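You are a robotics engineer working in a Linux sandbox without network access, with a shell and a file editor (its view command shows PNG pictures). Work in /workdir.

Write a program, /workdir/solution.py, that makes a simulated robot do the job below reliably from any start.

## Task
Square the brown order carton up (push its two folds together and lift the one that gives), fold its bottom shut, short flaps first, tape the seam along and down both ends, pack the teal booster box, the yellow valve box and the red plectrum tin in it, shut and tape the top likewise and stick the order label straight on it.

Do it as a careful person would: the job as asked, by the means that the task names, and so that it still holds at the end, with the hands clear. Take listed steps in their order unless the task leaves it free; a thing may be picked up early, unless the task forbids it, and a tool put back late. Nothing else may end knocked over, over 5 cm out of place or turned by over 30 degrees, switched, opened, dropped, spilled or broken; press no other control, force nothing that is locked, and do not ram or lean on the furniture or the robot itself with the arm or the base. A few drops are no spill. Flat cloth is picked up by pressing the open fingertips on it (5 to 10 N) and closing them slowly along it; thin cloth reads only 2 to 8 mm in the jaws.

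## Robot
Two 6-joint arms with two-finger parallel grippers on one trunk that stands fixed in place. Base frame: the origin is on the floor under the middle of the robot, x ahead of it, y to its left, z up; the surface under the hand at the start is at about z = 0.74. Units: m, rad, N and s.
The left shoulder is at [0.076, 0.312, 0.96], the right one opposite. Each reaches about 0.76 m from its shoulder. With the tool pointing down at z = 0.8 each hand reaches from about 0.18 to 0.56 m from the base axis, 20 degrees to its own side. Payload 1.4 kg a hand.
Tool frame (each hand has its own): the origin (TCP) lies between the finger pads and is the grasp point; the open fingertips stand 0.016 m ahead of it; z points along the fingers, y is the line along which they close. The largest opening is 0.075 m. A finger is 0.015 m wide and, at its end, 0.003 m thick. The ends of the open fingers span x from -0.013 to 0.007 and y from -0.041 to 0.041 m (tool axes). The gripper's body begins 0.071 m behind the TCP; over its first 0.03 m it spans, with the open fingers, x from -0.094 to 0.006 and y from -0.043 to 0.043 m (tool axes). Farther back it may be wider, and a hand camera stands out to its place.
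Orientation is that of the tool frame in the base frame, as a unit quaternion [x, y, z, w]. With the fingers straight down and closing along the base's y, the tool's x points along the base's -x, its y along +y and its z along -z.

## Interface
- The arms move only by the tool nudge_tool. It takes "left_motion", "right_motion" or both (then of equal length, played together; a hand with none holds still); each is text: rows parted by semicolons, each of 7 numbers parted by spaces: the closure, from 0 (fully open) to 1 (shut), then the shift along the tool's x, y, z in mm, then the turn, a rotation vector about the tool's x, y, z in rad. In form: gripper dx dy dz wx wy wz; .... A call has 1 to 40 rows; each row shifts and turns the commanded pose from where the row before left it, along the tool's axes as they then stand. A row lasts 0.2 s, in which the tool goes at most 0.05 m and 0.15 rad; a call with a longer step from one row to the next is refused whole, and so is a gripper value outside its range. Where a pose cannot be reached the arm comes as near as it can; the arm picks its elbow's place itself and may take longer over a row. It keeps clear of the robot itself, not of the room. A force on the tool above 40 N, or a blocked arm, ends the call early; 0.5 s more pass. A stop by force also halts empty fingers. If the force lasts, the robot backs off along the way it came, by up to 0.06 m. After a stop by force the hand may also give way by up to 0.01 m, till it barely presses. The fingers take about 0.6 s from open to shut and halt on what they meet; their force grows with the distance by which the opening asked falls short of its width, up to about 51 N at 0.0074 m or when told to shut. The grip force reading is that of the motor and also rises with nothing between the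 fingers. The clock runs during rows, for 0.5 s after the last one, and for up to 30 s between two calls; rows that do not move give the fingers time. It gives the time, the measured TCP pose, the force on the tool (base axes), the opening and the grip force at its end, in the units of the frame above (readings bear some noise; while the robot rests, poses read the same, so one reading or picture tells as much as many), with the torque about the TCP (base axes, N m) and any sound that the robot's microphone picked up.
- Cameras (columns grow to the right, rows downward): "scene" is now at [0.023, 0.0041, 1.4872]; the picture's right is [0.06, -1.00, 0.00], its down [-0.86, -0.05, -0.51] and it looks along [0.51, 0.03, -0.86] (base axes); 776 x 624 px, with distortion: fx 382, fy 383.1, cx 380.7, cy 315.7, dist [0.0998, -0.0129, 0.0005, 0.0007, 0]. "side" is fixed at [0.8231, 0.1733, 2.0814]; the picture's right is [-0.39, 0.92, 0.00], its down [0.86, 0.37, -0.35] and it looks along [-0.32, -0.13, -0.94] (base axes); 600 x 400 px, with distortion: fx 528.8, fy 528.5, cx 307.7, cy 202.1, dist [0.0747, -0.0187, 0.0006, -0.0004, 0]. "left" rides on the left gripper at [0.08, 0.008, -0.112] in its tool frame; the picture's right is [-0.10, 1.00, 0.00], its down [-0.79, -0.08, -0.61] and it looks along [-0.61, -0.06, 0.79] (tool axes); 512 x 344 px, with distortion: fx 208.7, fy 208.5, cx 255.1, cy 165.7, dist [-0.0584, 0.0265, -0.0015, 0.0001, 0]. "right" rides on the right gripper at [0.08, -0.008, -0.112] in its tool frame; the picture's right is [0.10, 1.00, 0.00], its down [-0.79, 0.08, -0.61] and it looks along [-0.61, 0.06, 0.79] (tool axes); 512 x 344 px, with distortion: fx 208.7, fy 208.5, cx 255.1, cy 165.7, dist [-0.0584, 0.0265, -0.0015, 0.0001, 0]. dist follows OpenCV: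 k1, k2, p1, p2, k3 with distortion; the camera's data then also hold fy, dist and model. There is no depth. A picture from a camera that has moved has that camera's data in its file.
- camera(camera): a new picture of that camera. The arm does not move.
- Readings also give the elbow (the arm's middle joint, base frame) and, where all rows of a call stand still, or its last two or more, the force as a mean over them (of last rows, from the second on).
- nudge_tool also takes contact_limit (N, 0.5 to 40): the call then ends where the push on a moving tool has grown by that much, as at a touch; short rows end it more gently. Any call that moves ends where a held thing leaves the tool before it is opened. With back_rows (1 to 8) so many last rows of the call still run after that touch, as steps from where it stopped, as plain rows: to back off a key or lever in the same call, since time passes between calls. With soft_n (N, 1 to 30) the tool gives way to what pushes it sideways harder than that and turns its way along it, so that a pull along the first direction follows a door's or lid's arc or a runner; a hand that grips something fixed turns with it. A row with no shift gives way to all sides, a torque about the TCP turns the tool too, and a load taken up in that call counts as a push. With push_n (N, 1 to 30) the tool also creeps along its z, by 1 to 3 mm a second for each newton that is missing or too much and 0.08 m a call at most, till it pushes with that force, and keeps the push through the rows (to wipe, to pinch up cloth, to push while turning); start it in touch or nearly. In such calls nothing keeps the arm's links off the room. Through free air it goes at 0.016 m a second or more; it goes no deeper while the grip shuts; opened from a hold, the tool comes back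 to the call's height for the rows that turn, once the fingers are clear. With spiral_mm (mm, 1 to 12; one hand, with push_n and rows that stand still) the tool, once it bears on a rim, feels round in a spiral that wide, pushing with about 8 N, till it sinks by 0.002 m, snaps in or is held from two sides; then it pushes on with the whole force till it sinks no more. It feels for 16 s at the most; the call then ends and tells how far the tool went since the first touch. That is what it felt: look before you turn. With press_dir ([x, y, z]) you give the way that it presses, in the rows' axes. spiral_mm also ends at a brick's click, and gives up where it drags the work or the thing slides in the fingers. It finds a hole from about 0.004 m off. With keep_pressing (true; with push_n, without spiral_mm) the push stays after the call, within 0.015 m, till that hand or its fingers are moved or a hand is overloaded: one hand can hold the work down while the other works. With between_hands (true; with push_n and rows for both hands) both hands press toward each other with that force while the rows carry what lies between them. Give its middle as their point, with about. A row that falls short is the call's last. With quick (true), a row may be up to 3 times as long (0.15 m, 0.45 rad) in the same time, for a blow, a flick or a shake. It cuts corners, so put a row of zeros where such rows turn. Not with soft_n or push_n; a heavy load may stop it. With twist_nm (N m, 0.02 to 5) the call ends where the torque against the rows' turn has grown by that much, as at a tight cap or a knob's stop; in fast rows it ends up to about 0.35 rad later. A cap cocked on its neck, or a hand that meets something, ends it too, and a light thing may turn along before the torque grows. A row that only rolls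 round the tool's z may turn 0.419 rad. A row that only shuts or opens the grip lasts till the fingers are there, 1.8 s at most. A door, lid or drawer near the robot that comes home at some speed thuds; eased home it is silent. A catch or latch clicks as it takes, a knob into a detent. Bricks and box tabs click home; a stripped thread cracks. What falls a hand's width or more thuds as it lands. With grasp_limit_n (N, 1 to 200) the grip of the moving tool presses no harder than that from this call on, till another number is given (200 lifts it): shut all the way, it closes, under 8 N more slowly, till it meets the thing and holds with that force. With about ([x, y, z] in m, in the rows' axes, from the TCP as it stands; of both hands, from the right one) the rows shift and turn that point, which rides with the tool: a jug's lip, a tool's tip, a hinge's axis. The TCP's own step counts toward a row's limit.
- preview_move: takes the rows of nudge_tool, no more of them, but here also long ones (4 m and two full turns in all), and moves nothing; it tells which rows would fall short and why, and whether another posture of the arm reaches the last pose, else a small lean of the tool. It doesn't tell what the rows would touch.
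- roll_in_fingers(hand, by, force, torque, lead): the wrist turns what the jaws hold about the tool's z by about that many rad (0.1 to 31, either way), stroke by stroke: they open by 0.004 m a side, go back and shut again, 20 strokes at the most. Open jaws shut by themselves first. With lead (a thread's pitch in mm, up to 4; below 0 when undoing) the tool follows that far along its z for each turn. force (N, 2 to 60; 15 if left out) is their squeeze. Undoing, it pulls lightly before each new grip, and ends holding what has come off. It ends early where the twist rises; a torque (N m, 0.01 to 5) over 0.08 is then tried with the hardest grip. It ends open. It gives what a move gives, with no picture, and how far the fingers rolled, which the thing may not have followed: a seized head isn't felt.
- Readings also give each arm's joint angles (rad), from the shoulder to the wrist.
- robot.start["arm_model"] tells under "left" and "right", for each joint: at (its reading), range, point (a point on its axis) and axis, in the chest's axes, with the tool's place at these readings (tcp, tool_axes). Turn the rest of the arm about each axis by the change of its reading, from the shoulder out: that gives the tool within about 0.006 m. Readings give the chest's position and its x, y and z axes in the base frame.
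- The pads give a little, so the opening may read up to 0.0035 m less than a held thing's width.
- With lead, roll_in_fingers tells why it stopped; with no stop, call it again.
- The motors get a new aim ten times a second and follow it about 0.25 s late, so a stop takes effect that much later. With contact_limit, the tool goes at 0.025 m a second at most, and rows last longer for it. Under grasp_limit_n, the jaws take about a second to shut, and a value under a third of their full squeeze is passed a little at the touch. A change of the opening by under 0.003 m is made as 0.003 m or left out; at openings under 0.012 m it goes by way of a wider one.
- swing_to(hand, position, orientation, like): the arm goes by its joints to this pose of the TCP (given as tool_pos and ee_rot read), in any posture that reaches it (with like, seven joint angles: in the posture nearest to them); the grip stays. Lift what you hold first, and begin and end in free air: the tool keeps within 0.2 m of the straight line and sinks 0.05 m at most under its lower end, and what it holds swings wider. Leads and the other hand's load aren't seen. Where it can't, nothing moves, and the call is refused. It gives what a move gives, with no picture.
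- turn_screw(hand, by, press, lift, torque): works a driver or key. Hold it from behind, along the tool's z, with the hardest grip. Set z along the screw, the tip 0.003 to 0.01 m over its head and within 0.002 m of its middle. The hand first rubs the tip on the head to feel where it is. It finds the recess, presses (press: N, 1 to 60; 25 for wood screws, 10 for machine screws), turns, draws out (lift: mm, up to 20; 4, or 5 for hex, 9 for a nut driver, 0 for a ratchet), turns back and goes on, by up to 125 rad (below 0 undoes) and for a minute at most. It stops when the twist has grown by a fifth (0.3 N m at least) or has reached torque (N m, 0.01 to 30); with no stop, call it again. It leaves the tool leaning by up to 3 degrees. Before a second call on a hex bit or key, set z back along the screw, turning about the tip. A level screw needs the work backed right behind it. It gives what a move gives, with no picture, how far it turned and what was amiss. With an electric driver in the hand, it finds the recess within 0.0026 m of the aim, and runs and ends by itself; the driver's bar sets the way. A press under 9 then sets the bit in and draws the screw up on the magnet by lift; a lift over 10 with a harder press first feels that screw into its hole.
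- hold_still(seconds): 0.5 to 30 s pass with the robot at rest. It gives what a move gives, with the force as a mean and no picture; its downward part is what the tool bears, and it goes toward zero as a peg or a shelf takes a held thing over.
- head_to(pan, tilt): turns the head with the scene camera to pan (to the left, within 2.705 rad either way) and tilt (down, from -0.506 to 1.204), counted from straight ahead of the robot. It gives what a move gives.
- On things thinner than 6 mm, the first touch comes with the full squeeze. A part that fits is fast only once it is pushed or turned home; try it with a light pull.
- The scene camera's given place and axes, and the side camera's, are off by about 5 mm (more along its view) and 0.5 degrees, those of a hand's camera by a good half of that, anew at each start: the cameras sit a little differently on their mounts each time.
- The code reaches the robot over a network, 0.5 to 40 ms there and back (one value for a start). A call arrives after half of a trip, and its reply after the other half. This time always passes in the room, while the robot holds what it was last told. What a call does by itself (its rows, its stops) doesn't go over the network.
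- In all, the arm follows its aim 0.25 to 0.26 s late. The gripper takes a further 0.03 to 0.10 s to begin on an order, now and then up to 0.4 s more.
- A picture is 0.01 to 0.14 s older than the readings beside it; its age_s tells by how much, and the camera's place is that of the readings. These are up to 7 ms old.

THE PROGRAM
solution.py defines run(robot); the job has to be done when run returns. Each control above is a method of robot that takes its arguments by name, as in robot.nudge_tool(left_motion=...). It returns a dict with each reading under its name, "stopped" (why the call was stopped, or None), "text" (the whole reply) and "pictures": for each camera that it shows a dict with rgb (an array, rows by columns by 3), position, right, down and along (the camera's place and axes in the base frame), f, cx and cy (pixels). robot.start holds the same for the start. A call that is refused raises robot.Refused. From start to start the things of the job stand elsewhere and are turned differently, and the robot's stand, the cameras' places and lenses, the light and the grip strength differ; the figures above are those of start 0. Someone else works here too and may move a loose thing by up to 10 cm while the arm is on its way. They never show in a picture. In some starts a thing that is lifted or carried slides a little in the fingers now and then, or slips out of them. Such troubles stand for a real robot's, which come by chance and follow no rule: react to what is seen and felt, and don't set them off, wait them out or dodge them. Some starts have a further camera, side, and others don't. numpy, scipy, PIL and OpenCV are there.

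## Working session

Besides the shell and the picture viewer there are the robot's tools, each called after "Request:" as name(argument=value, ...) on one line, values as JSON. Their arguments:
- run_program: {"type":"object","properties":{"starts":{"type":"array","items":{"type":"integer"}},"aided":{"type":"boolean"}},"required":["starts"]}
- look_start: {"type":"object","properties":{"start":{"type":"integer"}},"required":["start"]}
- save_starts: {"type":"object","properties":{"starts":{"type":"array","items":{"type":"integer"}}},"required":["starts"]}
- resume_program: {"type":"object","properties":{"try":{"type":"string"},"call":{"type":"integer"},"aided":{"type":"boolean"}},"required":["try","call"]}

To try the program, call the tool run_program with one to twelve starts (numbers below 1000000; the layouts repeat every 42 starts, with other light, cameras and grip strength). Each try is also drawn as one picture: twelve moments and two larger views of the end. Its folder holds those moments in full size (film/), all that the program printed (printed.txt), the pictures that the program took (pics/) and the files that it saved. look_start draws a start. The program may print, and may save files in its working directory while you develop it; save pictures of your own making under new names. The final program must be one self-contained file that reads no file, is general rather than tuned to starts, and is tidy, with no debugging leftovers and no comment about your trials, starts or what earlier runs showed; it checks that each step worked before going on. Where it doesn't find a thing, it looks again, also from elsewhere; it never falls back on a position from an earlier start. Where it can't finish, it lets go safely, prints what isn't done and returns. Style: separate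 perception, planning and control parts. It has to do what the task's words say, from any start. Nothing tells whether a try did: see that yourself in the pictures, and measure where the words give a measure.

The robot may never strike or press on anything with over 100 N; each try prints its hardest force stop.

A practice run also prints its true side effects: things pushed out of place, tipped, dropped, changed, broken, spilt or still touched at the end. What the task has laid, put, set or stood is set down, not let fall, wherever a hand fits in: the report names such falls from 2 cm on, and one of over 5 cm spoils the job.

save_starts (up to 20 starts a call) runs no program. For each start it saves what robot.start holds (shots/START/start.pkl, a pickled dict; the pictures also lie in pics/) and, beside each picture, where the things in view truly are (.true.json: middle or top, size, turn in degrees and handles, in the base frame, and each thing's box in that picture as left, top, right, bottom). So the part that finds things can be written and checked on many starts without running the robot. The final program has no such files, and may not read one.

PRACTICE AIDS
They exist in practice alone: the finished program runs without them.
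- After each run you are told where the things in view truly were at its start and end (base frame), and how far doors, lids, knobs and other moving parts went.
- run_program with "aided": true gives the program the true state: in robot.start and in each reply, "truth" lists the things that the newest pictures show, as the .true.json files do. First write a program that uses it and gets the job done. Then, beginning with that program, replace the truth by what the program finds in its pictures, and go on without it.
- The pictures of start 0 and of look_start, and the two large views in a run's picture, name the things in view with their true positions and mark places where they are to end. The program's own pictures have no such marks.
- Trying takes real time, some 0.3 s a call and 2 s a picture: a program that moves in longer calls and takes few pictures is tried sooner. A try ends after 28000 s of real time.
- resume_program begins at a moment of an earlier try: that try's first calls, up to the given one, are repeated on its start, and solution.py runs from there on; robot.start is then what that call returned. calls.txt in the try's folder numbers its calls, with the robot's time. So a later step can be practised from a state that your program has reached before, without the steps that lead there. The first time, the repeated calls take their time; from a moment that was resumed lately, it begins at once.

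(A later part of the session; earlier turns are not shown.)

```bash
cd /workdir; for s in 3 21 41; do echo == $s; awk '/^1:sq/{f=1} /^5:tap/{f=0} f' runs/071_start$s/printed.txt | grep -v '^   [0-9]* [0-9.]* L' | grep -v -e 'PV' -e turned| cut -c1-130; done
```

```text
== 3
1:squaring the carton up 4.3 real 27
   > tube 4.3 [384  59] -97 a 3 err [-1  1] 0.0 None sup 0.8
   2 24.9 miss [-1 -8  1] [ 5 -1  2] F [-1 -6 -2] [ 1  9 -2]
   12 26.2 miss [ 0 -7  2] [ 4  2 -2] F [ -2 -13  -3] [ 1 14  1]
   12 27.6 miss [  0 -10   2] [ 4  4 -1] F [ -3 -19  -2] [ 2 21  1]
   25 29.3 miss [ 0 -9  2] [ 3 -4 -5] F [ -3 -17  -3] [ 2 20  1]
   35 30.9 miss [ 0 -7  2] [  1 -13  -7] F [ -2 -14  -3] [ 2 18 -1]
   rise -0.0027 span 0.3541 shrunk -0.0042
   12 33.2 miss [ 0 -7  2] [1 3 1] F [ -2 -13  -3] [ 2 15 -2]
   2 34.6 miss [ 0 -5  1] [2 3 2] F [-1 -7 -4] [ 1  8 -1]
   RETRY 36.1 the flat carton does not open
   > tube 46.7 [384  61] -97 a 2 err [0 1] -0.1 2.0 sup 0.81
   > tube 62.5 [399  62] -98 a 4 err [-1  1] -0.3 2.0 sup 0.8
   > tube 77.4 [400  61] -97 a 4 err [-2  0] -0.6 2.0 sup 0.81
   2 89.1 miss [  0 -12   0] [ 2 -3  0] F [-1 -5 -1] [ 1  9 -1]
   12 90.5 miss [  0 -14   0] [-2 -3 -6] F [ -2 -12  -1] [ 2 15  2]
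   12 92.3 miss [  0 -17   1] [-3  1 -4] F [ -4 -22   0] [ 3 26  1]
   25 94.0 miss [  0 -17   1] [ 1 -8 -9] F [ -3 -20   0] [ 2 26  3]
   35 95.6 miss [  0 -15   0] [ -1 -17 -11] F [ -3 -17   0] [ 2 24  1]
   rise -0.002 span 0.3502 shrunk -0.0047
   12 97.9 miss [  0 -13   0] [-6 -2  2] F [ -2 -12  -1] [ 2 16 -4]
   2 99.4 miss [  0 -11   0] [-3 -2  0] F [-1 -6 -2] [1 9 0]
   RETRY 100.9 the flat carton does not open
   > tube 111.6 [398  59] -97 a 4 err [-1  2] -0.9 2.0 sup 0.8
   2 124.1 miss [ 1 -5  0] [2 3 2] F [-1 -7 -3] [1 8 0]
   12 125.5 miss [ 1 -7  1] [-1  4 -2] F [ -2 -13  -2] [ 2 14  2]
   12 127.2 miss [  1 -11   1] [0 8 1] F [ -4 -25  -1] [ 3 28  1]
   25 129.0 miss [  1 -10   1] [ 0 10 10] F [ -4 -23  -1] [ 4 27 -4]
   35 130.6 miss [ 1 -9  1] [ 1 18 22] F [ -3 -19  -2] [ 4 23 -9]
   rise -0.0021 span 0.3492 shrunk 0.0163
   50 132.3 miss [ 1 -6  0] [ 5 47 37] F [ -2 -10  -3] [ 2  4 -6]
   65 134.1 miss [ -2 -15   1] [ 5 29 19] F [-1 -4  0] [ 1  3 -2]
   80 136.0 miss [ -3 -19   2] [ 2 21  7] F [-1 -1  0] [ 0  1 -1]
   straddle 137.4 miss [ -1 -12   1] [ 2 18 24] F [-1  1 -1] [ 1  1 -6]
   shift 0.04
   over 146.4 miss [3 1 5] [ 7  4 16] F [-1 -1 -2] [  0   4 -12]
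   > tube 163.5 [397  -5] -97 a 93 err [ 0 -2] 0.4 92.3 sup 0.87
2:standing the carton on end 163.5 real 319
   > carton_stands 163.5 False
   > tube 163.5 [396  -6] -97 a 94 err [-1 -3] 0.1 92.3 sup 0.88
   width 0.0026
   > carton 194.9 [385  53] -95 0 0 -3 0 err [-1  2] -0.5 90 lw=88 sup 0.86
3:folding the short flaps of the bottom 194.9 real 380
  ! reach left -0.018 [ 0.022  0.294  1.321  1.554  0.866 -1.667] t 194.9
   deep 211.7 miss [ 0  1 -1] [-1 -5 -1] F [ 1  4 -5] [ 0 -4 -4]
  ! reach left -0.018 [ 0.022  0.294  1.321  1.554  0.866 -1.667] t 222.7
   > carton 228.9 [385  55] -93 105 84 -3 0 err [0 2] 0.1 90 lb=98 lw=89 sup 0.86
4:folding the long flaps of the bottom 228.9 real 457
   > carton 228.9 [384  55] -94 105 93 -3 0 err [1 1] -0.6 90 lb=98 lw=89 sup 0.85
   > carton 257.4 [413  37] -34 96 96 0 0 err [0 2] -0.5 90 bb=-5 lb=98 lw=89 sup 0.79
   > carton 257.4 [413  37] -35 96 96 0 0 err [0 2] -0.6 90 bb=-5 lb=98 lw=89 sup 0.79
   > carton_has_moved 268.1 False 0.035 38.477 -8.202 0.348 61.765 0.791
   play 0.0047 0.006
   > carton 301.7 [403  26] -35 96 96 0 54 err [ 1 -1] 0.2 90 bb=-3 lb=98 lw=90 sup 0.78
   > carton_has_moved 312.4 False 0.029 36.062 -13.425 0.31 64.275 0.807
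   play 0.0037 0.0077
   > carton 346.6 [405  35] -37 96 96 54 54 err [ 3 -1] 0.0 90 bb=53 lb=98 lw=92 sup 0.74
== 21
1:squaring the carton up 2.9 real 26
   > tube 29.4 [405  76] -97 a 2 err [1 0] -0.1 2.0 sup 0.76
   2 41.6 miss [ 2 -3  0] [6 5 4] F [-1 -7 -4] [ 1  8 -1]
   12 43.0 miss [ 2 -5  0] [-3  7 -2] F [ -2 -14  -3] [ 2 13  1]
   12 44.4 miss [ 2 -8  1] [-2  9 -1] F [ -3 -20  -3] [ 3 20  1]
   25 46.1 miss [ 4 -7  0] [-3  6 -1] F [ -3 -18  -3] [ 3 19  1]
   35 47.7 miss [ 4 -6  0] [-2  5  3] F [ -3 -14  -3] [ 2 16 -2]
   rise -0.0028 span 0.3516 shrunk 0.007
   50 49.5 miss [ 3 -5  0] [ 0 13 16] F [ -2 -10  -3] [ 2 11 -6]
   65 51.3 miss [ 4 -4  0] [ 3 29 20] F [-2 -8 -3] [ 1  3 -3]
   80 53.1 miss [  0 -14   0] [ 4 23 12] F [-1 -3  0] [ 0  2 -3]
   straddle 54.5 miss [ 2 -6  0] [ 4 17 28] F [-1 -2 -3] [ 1  3 -7]
   shift 0.03
   over 63.5 miss [-1  3  1] [10 12 21] F [ 0 -1 -1] [  0   2 -11]
   > tube 80.6 [397  40] -96 a 93 err [0 0] -0.2 92.1 sup 0.87
2:standing the carton on end 80.6 real 161
   > carton_stands 80.6 False
   width 0.0026
   > carton 112.6 [398  68] -97 0 0 3 -6 err [-2 10] 0.1 90 lw=88 sup 0.74
3:folding the short flaps of the bottom 112.6 real 219
   > carton 112.6 [390  70] -97 0 -3 -3 0 err [-2  2] -0.2 90 lw=88 sup 0.8
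  ! reach left -0.018 [-0.031  0.3    1.318  1.554  0.857 -1.777] t 112.6
   deep 130.5 miss [ 3  4 -1] [-2 -3 -3] F [ 0  4 -5] [-1 -4 -3]
  ! reach left -0.018 [-0.031  0.3    1.318  1.554  0.857 -1.777] t 141.4
   > carton 147.5 [389  75] -96 105 72 -3 0 err [-2  3] 0.0 90 lb=98 lw=88 sup 0.78
4:folding the long flaps of the bottom 147.5 real 280
   > carton 176.3 [398  51] -36 84 102 -3 0 err [-3  3] -0.2 90 bb=-7 lb=98 lw=87 sup 0.74
   play 0.0004 0.0077
   > carton 221.0 [389  44] -36 93 96 0 57 err [-2  0] -0.2 90 bb=-4 lb=98 lw=88 sup 0.72
   play 0.0006 0.0081
   > carton 266.3 [394  49] -38 90 99 54 57 err [-1  1] -0.2 90 lb=97 lw=88 sup 0.75
== 41
1:squaring the carton up 4.3 real 26
   > tube 4.3 [530  92] -96 a 2 err [0 1] -0.1 None sup 0.78
   > tube 29.9 [455  66] -88 a 2 err [-1  0] -0.4 2.0 sup 0.74
   2 42.0 miss [0 6 2] [ 2 12  3] F [  0 -11  -9] [0 6 0]
   12 43.3 miss [0 4 3] [ 1 11 -3] F [  1 -17  -9] [-1 13  1]
   12 44.6 miss [-1 -1  3] [ 0 11 -2] F [  1 -23  -7] [-1 20  0]
   25 46.4 miss [-1 -3  3] [2 8 1] F [  1 -20  -6] [-1 19 -1]
   35 47.9 miss [-1 -2  3] [2 8 5] F [  1 -16  -6] [ 0 15 -2]
   rise 0.0 span 0.355 shrunk 0.0093
   50 49.6 miss [-1  0  2] [ 2 16 17] F [  1 -12  -6] [ 0 10 -5]
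   65 51.4 miss [-1  0  2] [ 2 30 18] F [  0 -10  -6] [ 0  4 -3]
   80 53.1 miss [0 0 2] [-2 24 10] F [ 0 -8 -6] [ 0  2 -3]
   straddle 54.5 miss [0 1 2] [-1  7 32] F [ 0 -4 -7] [  1   6 -10]
   shift 0.01
   over 62.8 miss [0 2 4] [ 1  5 19] F [ 0 -1 -2] [  0   4 -13]
   > tube 79.9 [454  52] -84 a 81 err [-2 27] -0.4 92.1 sup 0.77
2:standing the carton on end 79.9 real 159
   > carton_stands 79.9 False
   > tube 79.9 [454  50] -84 a 82 err [-2 25] -0.3 92.1 sup 0.77
   > carton_has_moved 92.9 False 0.161 0.665 -10.61 0.21 25.6 0.746
   width 0.0025
   > carton 111.4 [452 -53] -105 0 0 3 0 err [-2  2] -0.1 90  sup 0.86
3:folding the short flaps of the bottom 111.4 real 216
  ! reach left -0.057 [ 0.251  0.754  0.633  1.593  0.84  -1.586] t 111.4
   deep 130.3 miss [ 0  4 -2] [-4 -8 -1] F [ 1  4 -5] [-1 -4 -5]
  ! reach left -0.057 [ 0.251  0.754  0.633  1.593  0.84  -1.586] t 141.2
   > carton 149.9 [450 -52] -103 102 96 3 0 err [0 2] -0.6 90 rb=94 sup 0.87
4:folding the long flaps of the bottom 149.9 real 285
   > carton 149.9 [447 -52] -103 99 93 0 3 err [ 0 -1] -0.9 90 rb=94 sup 0.86
   > carton 178.9 [480 -26] -28 96 96 3 0 err [-3 -1] -0.0 90  sup 0.84
   play -0.003 0.0009
   > carton 221.8 [469 -44] -27 96 93 3 54 err [-3 -1] -0.3 90 fb=53 sup 0.76
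   play -0.0022 0.0001
   > carton 266.9 [473 -46] -28 96 93 54 54 err [-3 -1] -0.5 90 fb=53 sup 0.76
```

```bash
cd /workdir; ls; wc -l dev/*.py
```

```text
dev
pics
runs
shots
solution.py
start0
tmp
    52 dev/aid.py
   416 dev/core.py
   291 dev/core_v1.py
    88 dev/dry.py
    32 dev/e1.py
    21 dev/e10.py
    14 dev/e11.py
    30 dev/e12.py
    42 dev/e13.py
    18 dev/e14.py
    29 dev/e15.py
    21 dev/e16.py
    34 dev/e17.py
    17 dev/e18.py
    22 dev/e19.py
    36 dev/e2.py
    30 dev/e20.py
    29 dev/e21.py
    19 dev/e22.py
    23 dev/e23.py
    16 dev/e24.py
    21 dev/e25.py
    10 dev/e26.py
    52 dev/e27.py
    25 dev/e28.py
    25 dev/e29.py
    14 dev/e3.py
    32 dev/e30.py
    29 dev/e31.py
    26 dev/e32.py
    17 dev/e33.py
    18 dev/e34.py
    30 dev/e35.py
    42 dev/e36.py
    10 dev/e37.py
    15 dev/e38.py
    22 dev/e39.py
    14 dev/e4.py
    11 dev/e5.py
    22 dev/e6.py
     3 dev/e7.py
    14 dev/e8.py
    18 dev/e9.py
     5 dev/ed.py
   145 dev/eyes.py
    84 dev/eyes_true.py
    16 dev/fric.py
   141 dev/hooks.py
    27 dev/kin.py
    10 dev/lg.py
    10 dev/lg2.py
    14 dev/lg3.py
    89 dev/lib0.py
   173 dev/lib1.py
    22 dev/mk.py
    21 dev/mk2.py
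    14 dev/mk3.py
    17 dev/mont.py
   349 dev/moves.py
   103 dev/plan.py
    46 dev/s1.py
    18 dev/s2.py
    15 dev/s3.py
    10 dev/s4.py
   498 dev/steps.py
    12 dev/stiff.py
    12 dev/stiff2.py
    26 dev/things.py
   400 dev/vision.py
    33 dev/vt.py
    24 dev/x1.py
    28 dev/x2.py
  4112 total
```

```bash
cd /workdir; cat dev/core.py dev/things.py
```

```text
import collections
import contextlib
import functools
import itertools
import re

import cv2
import numpy as np
from scipy.spatial.distance import cdist
from scipy.spatial.transform import Rotation


class Failed(Exception):
    """A step did not work."""


def check(condition, trouble):
    if not condition:
        raise Failed(trouble)


# ======================================================================================
# Geometry
# ======================================================================================
X, Y, Z = np.eye(3)
ZERO = np.zeros(3)
HANDS = ('left', 'right')
TABLE = 0.74


def sin(deg):
    return np.sin(np.radians(deg))


def cos(deg):
    return np.cos(np.radians(deg))


def unit(v):
    return np.asarray(v, float) / np.linalg.norm(v)


def heading(deg):
    return np.array([cos(deg), sin(deg), 0.0])


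def bearing(v):
    return float(np.degrees(np.arctan2(v[1], v[0])))


def wrap(deg, period=360):
    return (deg + period / 2) % period - period / 2


def turn(axis, deg):
    return Rotation.from_rotvec(unit(axis) * np.radians(deg)).as_matrix()


def rotvec(R):
    return Rotation.from_matrix(R).as_rotvec()


def axes(z, x=None, y=None):
    """The rotation with this z axis whose x (or y) axis lies nearest to the given one."""
    z = unit(z)
    x = np.cross(y, z) if x is None else np.asarray(x, float)
    x = unit(x - z * (x @ z))
    return np.column_stack([x, np.cross(z, x), z])


def pose(p, R=np.eye(3)):
    T = np.eye(4)
    T[:3, :3], T[:3, 3] = R, p
    return T


def flat_pose(x, y, deg, z=TABLE):
    return pose([x, y, z], turn(Z, deg))


def yaw_of(T):
    return bearing(T[:3, 0])


def inv(T):
    return pose(-T[:3, :3].T @ T[:3, 3], T[:3, :3].T)


def at(T, p):
    return np.asarray(p, float) @ T[:3, :3].T + T[:3, 3]


def shifted(T, d):
    return pose(T[:3, 3] + d, T[:3, :3])


def blend(A, B, f):
    spin = Rotation.from_rotvec(f * rotvec(A[:3, :3].T @ B[:3, :3])).as_matrix()
    return pose(A[:3, 3] + f * (B[:3, 3] - A[:3, 3]), A[:3, :3] @ spin)


def apart(A, B):
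    """Distance and angle (degrees) between two poses."""
    return np.linalg.norm(A[:3, 3] - B[:3, 3]), np.degrees(np.linalg.norm(rotvec(A[:3, :3].T @ B[:3, :3])))


def near(A, B, distance, angle):
    return bool(np.all(np.array(apart(A, B)) < (distance, angle)))


def corners(low, high):
    return np.array([[x, y, z] for x in (low[0], high[0]) for y in (low[1], high[1]) for z in (low[2], high[2])])


def steps_between(A, B, step, spin):
    distance, angle = apart(A, B)
    return max(1, int(np.ceil(max(distance / step, np.radians(angle) / spin))))


# ======================================================================================
# The robot's arms
# ======================================================================================
LOW = np.array([-2.583, -1.536, 0.40, -1.536, 0.035, -2.059])
HIGH = np.array([3.019, 2.059, 3.054, 1.536, 3.107, 2.059])
UPPER_ARM, FOREARM, ELBOW_CRANK = 0.264, 0.25224, 0.24018
STIFFNESS = np.array([80.0, 80.0, 80.0, 10.0, 10.0, 10.0])         # N m / rad
JOINT_LAG = np.array([0.0055, 0.015, 0.0145, 0.015, 0.0145, 0.012])  # rad lost to friction
JOINT_SAG = np.array([0.0, 0.002, 0.003, 0.0, 0.0, 0.0])
JOINT_DOUBT = np.array([0.6, 1.2, 1.2, 0.15, 0.15, 0.12])           # N m of friction
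JAWS = 0.075
PINCHED = 0.001                                                    # the jaws read more than this on card
NO_LOAD = (0.0, ZERO)
NAIL = np.array([-0.003, 0.0, 0.016])                              # middle of the fingertips, tool frame


def side(hand):
    return 1 if hand == 'right' else -1


def other_hand(hand):
    return HANDS[hand == 'left']


def shoulder(hand):
    return np.array([0.06, -0.3 * side(hand), 0.9601])


def solve(hand, T):
    """Joint angles for a tool pose, and by how much they stay within the limits."""
    s, x, z = side(hand), T[:3, 0], T[:3, 2]
    rel = T[:3, 3] - 0.1663 * z - 0.044 * x - shoulder(hand)
    azimuth = np.arctan2(rel[1], rel[0])
    out, across = heading(np.degrees(azimuth)), heading(np.degrees(azimuth) + 90)
    yaw, pitch = np.arcsin(np.clip(z @ across, -1, 1)), np.arctan2(-z[2], z @ out)
    x0 = np.cross(across, out * np.cos(pitch) - Z * np.sin(pitch))
    roll = np.arctan2(x @ np.cross(z, x0), x @ x0)
    r, up = np.hypot(rel[0], rel[1]) - 0.02 - 0.074 * np.cos(pitch), rel[2] + 0.074 * np.sin(pitch)
    a, b, span = UPPER_ARM, FOREARM, np.hypot(r, up)
    d = np.clip(span, 0.02, a + b - 1e-6)
    q2 = np.arctan2(r, up) - np.arccos(np.clip((a * a + d * d - b * b) / (2 * a * d), -1, 1))
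    q3 = np.pi - np.arccos(np.clip((a * a + b * b - d * d) / (2 * a * b), -1, 1)) + ELBOW_CRANK
    q = np.array([s * azimuth, q2, q3, pitch - q2 - q3 + np.pi / 2, np.pi / 2 - s * yaw, s * roll])
    return q, min((q - LOW).min(), (HIGH - q).min(), (a + b - span - 0.005) * 8)


def chain(hand, q):
    """The tool pose, a point on each joint's axis, and those axes."""
    s = side(hand)
    out, across = heading(np.degrees(s * q[0])), heading(np.degrees(s * q[0]) + 90)

    def pitched(angle):
        return out * np.cos(angle) - Z * np.sin(angle)

    base = shoulder(hand)
    second = base + 0.02 * out
    elbow = second + UPPER_ARM * pitched(q[1] - np.pi / 2)
    fourth = elbow + FOREARM * pitched(q[1] + q[2] - np.pi / 2 - ELBOW_CRANK)
    d = pitched(q[1] + q[2] + q[3] - np.pi / 2)
    wrist, yaw = fourth + 0.074 * d, -s * (q[4] - np.pi / 2)
    z, x0 = d * np.cos(yaw) + across * np.sin(yaw), np.cross(across, d)
    x = x0 * np.cos(s * q[5]) + np.cross(z, x0) * np.sin(s * q[5])
    tool = pose(wrist + 0.1663 * z + 0.044 * x, np.column_stack([x, np.cross(z, x), z]))
    return tool, np.array([base, second, elbow, fourth, wrist, wrist]), np.array([s * Z, across, across, across, s * x0, s * z])


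def forward(hand, q):
    return chain(hand, q)[0]


def jacobian(hand, q, point=ZERO):
    """Of a point given in the tool frame."""
    tool, points, joint_axes = chain(hand, q)
    return np.vstack([np.cross(joint_axes, at(tool, point) - points).T, joint_axes.T])


def nearest_posture(hand, T):
    """The joint angles for a pose. Beyond their limits the tool tilts, so that the fingertips still get to their place."""
    q, margin = solve(hand, T)
    low, high = LOW + 0.04, HIGH - 0.04
    for _ in range(3 * (margin < 0.04)):
        q = np.clip(q, low, high)
        J = jacobian(hand, q, NAIL)[:3] * ((q > low) & (q < high))
        q = q + J.T @ np.linalg.solve(J @ J.T + 1e-4 * np.eye(3), at(T, NAIL) - at(forward(hand, q), NAIL))
    return np.clip(q, low, high)


def pointing(towards, pitch):
    """The tool pointing this way over the table and so many degrees downward, with its camera underneath."""
    return axes(cos(pitch) * towards - sin(pitch) * Z, x=-sin(pitch) * towards - cos(pitch) * Z)


def reach(hand, places, R, point=NAIL):
    """The least margin to the joint limits with a point of the tool at these places."""
    return min(solve(hand, pose(p - R @ point, R))[1] for p in np.atleast_2d(places))


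def eased(hand, places, R, point=NAIL, margin=0.08, axis=None):
    """The orientation, turned as little as the arm needs to reach all these places: forward or back, or about an axis."""
    if axis is None:
        axis = np.cross(np.mean(np.atleast_2d(places), axis=0) - shoulder(hand), Z)
    options = [turn(axis, deg) @ R for deg in sorted(range(-46, 47, 2), key=abs)]
    for option in options:
        if reach(hand, places, option, point) >= margin:
            return option
    return max(options, key=lambda option: reach(hand, places, option, point))


class Goal:
    """A tool pose, with the force that the tool is to put on its work at a point of the tool."""

    def __init__(self, T, force=ZERO, point=NAIL, torque=ZERO):
        self.T = T
        self.wrench = np.concatenate([force, np.cross(T[:3, :3] @ point, force) + torque])

    @classmethod
    def of(cls, goal):
        return goal if isinstance(goal, cls) else cls(goal)

    def towards(self, other, f):
        wrench = self.wrench + f * (other.wrench - self.wrench)
        return Goal(blend(self.T, other.T, f), wrench[:3], ZERO, wrench[3:])

    def shifted(self, d):
        return Goal(shifted(self.T, d), self.wrench[:3], ZERO, self.wrench[3:])


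def touch(place, R, force=ZERO, point=NAIL):
    """The goal that brings a point of the tool to a place."""
    return Goal(pose(place - R @ point, R), force, point)


class Arms:
    """Drives both arms. The joints are springs with friction, so the command leads each goal by the
    deflection that its force, the load in the hand and the friction will cause."""

    def __init__(self, robot):
        self.robot, self.state = robot, robot.start
        self.aim, self.goal, self.slack, self.trim = {}, {}, {}, {}
        self.opening = {h: JAWS for h in HANDS}
        self.load = dict.fromkeys(HANDS, NO_LOAD)
        self.sounds = []
        for hand in HANDS:
            self._take_over(hand, self.pose(hand))

    def _take_over(self, hand, T):
        self.aim[hand], self.goal[hand] = T, Goal(T)
        self.slack[hand], self.trim[hand] = np.zeros(6), np.zeros(6)

    def pose(self, hand):
        return pose(self.state[hand + '_tool_pos'], Rotation.from_quat(self.state[hand + '_ee_rot']).as_matrix())

    def tip(self, hand, point=NAIL):
        return at(self.pose(hand), point)

    def width(self, hand):
        return self.state[hand + '_width']

    def _lead(self, hand, q, wrench):
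        """The command that holds the joints at these angles."""
        weight, centre = self.load[hand]
        torque = jacobian(hand, q).T @ wrench + jacobian(hand, q, centre)[2] * weight
        q = q + torque / STIFFNESS + JOINT_LAG * self.slack[hand] - JOINT_SAG + self.trim[hand]
        return forward(hand, np.clip(q, LOW + 0.02, HIGH - 0.02))

    def _command(self, hand, goal):
        q, before = nearest_posture(hand, goal.T), nearest_posture(hand, self.goal[hand].T)
        self.goal[hand] = goal
        self.slack[hand] = np.clip(self.slack[hand] + (q - before) / 0.004, -1, 1)
        return self._lead(hand, q, goal.wrench)

    def _rows(self, ways):
        def row(hand, D):
            return ' '.join('%.5f' % v for v in (1 - self.opening[hand] / JAWS, *D[:3, 3] * 1000, *rotvec(D[:3, :3])))

        return {h + '_motion': ';'.join(row(h, inv(A) @ B) for A, B in zip(way, way[1:41])) for h, way in ways.items()}

    def _halt_where_short(self, ways):
        """The robot would silently change a command that it cannot follow, so a hand stops just before such a row."""
        halted = set()
        for _ in ways:
            found = re.findall(r'(left|right) hand would fall short: row (\d+)', self.robot.preview_move(**self._rows(ways))['text'])
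            short = [(int(row), hand) for hand, row in found if hand in ways and hand not in halted]
            if not short:
                break
            row, hand = min(short)
            ways[hand][row:] = [ways[hand][row - 1]] * len(ways[hand][row:])
            halted.add(hand)
        return bool(halted)

    def _play(self, paths, **options):
        """Sends goals, one a row. False if some were out of reach."""
        ways, halted = {h: [self.aim[h]] for h in paths}, False
        for goals in zip(*paths.values()):
            aims = {h: self._command(h, g) for h, g in zip(paths, goals)}
            n = max(steps_between(way[-1], aims[h], 0.048, 0.145) for h, way in ways.items())
            for h, way in ways.items():
                way += [blend(way[-1], aims[h], (i + 1) / n) for i in range(n)]
        while any(len(way) > 1 for way in ways.values()):
            halted |= self._halt_where_short(ways)
            self.state = self.robot.nudge_tool(**self._rows(ways), **options)
            self.sounds += re.findall(r'rip|snap|thud', ''.join(re.findall(r'heard:.*', self.state['text'])))
            if self.state['stopped']:
                for h in HANDS:
                    self._take_over(h, self.pose(h))
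                raise Failed(self.state['stopped'])
            ways = {h: way[min(40, len(way) - 1):] for h, way in ways.items()}
            self.aim.update({h: way[0] for h, way in ways.items()})
        return not halted

    def move(self, step=0.03, spin=0.12, rest=0, **ways):
        """Straight lines through each hand's goals; both hands reach their n-th goal together."""
        given = {h: ways.pop(h) for h in HANDS if h in ways}
        given = {h: [Goal.of(g) for g in (w if isinstance(w, list) else [w])] for h, w in given.items()}
        paths = {h: [self.goal[h]] for h in given}
        for k in range(max(map(len, given.values()))):
            legs = {h: (paths[h][-1], w[min(k, len(w) - 1)]) for h, w in given.items()}
            n = max(max(steps_between(a.T, b.T, step, spin), int(np.ceil(np.linalg.norm((a.wrench - b.wrench)[:3]) / 3)))
                    for a, b in legs.values())
            for h, (a, b) in legs.items():
                paths[h] += [a.towards(b, (i + 1) / n) for i in range(n)]
        return self._play({h: p[1:] + p[-1:] * rest for h, p in paths.items()}, **ways)

    def both(self, stages, **options):
        return self.move(**{h: [stage[h] for stage in stages] for h in HANDS}, **options)

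    def swing(self, step=0.045, **goals):
        """Through free air, joint by joint."""
        ends = {h: (nearest_posture(h, self.goal[h].T), nearest_posture(h, Goal.of(g).T)) for h, g in goals.items()}
        n = 1 + int(max(np.abs(b - a).max() for a, b in ends.values()) / 0.09)
        ways = {h: [forward(h, a + (b - a) * i / n) for i in range(1, n)] + [goals[h]] for h, (a, b) in ends.items()}
        if self.move(step=step, spin=0.14, rest=1, **ways):
            return True
        for hand, goal in goals.items():
            if not near(self.pose(hand), Goal.of(goal).T, 0.025, 10):
                self._swing_by_robot(hand, Goal.of(goal).T)
        return all(near(self.pose(h), Goal.of(g).T, 0.025, 10) for h, g in goals.items())

    def _swing_by_robot(self, hand, T):
        """Lets the robot find the way where it would not follow the rows."""
        try:
            self.state = self.robot.swing_to(hand=hand, position=list(T[:3, 3]),
                                             orientation=list(Rotation.from_matrix(T[:3, :3]).as_quat()))
        except self.robot.Refused:
            return
        self._take_over(hand, self.pose(hand))
        if not self.state['stopped']:
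            self.find_aim(hand)
            self.move(rest=1, **{hand: T})

    def find_aim(self, hand):
        """In free air the command can be told from where the joints stand."""
        self.aim[hand] = self._lead(hand, solve(hand, self.pose(hand))[0], np.zeros(6))

    def shift(self, step=0.03, **offsets):
        """Moves on from the last goals, without their forces."""
        return self.move(step=step, **{h: shifted(self.goal[h].T, d) for h, d in offsets.items()})

    def jaws(self, rest=1, grasp_limit_n=None, **openings):
        self.opening.update(openings)
        options = {'grasp_limit_n': grasp_limit_n} if grasp_limit_n else {}
        return self._play({h: [self.goal[h]] * rest for h in openings}, **options)

    def wait(self, seconds):
        self.state = self.robot.hold_still(seconds=seconds)

    def insist(self, hand, gain=0.8, most=(0.06, 0.06, 0.06, 0.2, 0.2, 0.1)):
        """Adds what the joints still lack to the commands that follow."""
        lack = nearest_posture(hand, self.goal[hand].T) - solve(hand, self.pose(hand))[0]
        self.trim[hand] = np.clip(self.trim[hand] + gain * lack, -np.array(most), most)

    def strive(self, within=0.004, rounds=3, step=0.012, **goals):
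        """Goes to the goals against something that yields, pushing harder for as long as a tip falls short."""
        self.move(step=step, rest=1, **goals)
        for _ in range(rounds):
            short = max(np.linalg.norm(self.miss(h)) for h in goals)
            for hand in goals:
                self.insist(hand)
            if short < within:
                return True
            self.move(rest=1, **goals)
        return False

    def relax(self):
        self.trim = {h: np.zeros(6) for h in HANDS}

    def miss(self, hand, point=NAIL):
        """Where the point is, from where it should be."""
        return self.tip(hand, point) - at(self.goal[hand].T, point)

    def force(self, hand, point=NAIL):
        """What the hand puts on its work at that point, judged by how far the joints lag."""
        q = solve(hand, self.pose(hand))[0]
        weight, centre = self.load[hand]
        lag = solve(hand, self.aim[hand])[0] - q - 0.7 * JOINT_LAG * self.slack[hand] + JOINT_SAG
        torque = STIFFNESS * lag - jacobian(hand, q, centre)[2] * weight
        return np.linalg.lstsq(jacobian(hand, q, point)[:3].T / JOINT_DOUBT[:, None], torque / JOINT_DOUBT, rcond=None)[0]


# ======================================================================================
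# The things of the job
# ======================================================================================
# The carton's frame lies on the table, x along the long walls. Its origin is under the middle of the
# carton, or of the lower long wall while the carton is still flat or lies as a tube.
LENGTH, WIDTH, HEIGHT, FLAP, BOARD = 0.22, 0.15, 0.10, 0.075, 0.0035
END, FLANK = LENGTH / 2 + BOARD, WIDTH / 2 + BOARD         # from the middle to the outer faces
BOTTOM_UP, UPRIGHT = 0.1775, 0.105                         # height of the upper long flaps' hinges
FLOOR = 0.008                                              # height of the upright carton's floor

# The gun's frame is in the middle of its handle, x towards its head, z up while it lies on the table.
GUN_LEVEL, GUN_WEIGHT = TABLE + 0.029, 4.0
GUN_BALANCE = np.array([0.11, 0.01, 0.0])
ROLL, ROLL_RADIUS = np.array([0.1295, 0.026, 0.0]), 0.0535
ROLLER, ROLLER_RADIUS = np.array([0.2355, -0.0335, 0.0]), 0.012
TAIL = 0.055                                               # of tape down each end wall

# Items and label have their frames in their middles, x along their length (away from the robot, for the label).
ITEMS = {'red plectrum tin': np.array([0.085, 0.052, 0.022]),
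         'teal booster box': np.array([0.105, 0.055, 0.042]),
         'yellow valve box': np.array([0.100, 0.040, 0.040])}
TRAY_LEVEL = TABLE + 0.004
LABEL, LABEL_LEVEL = np.array([0.114, 0.076, 0.0]), TABLE + 0.075
CLEAR = TABLE + BOTTOM_UP + FLAP + 0.02                    # nothing of the job stands this high
```

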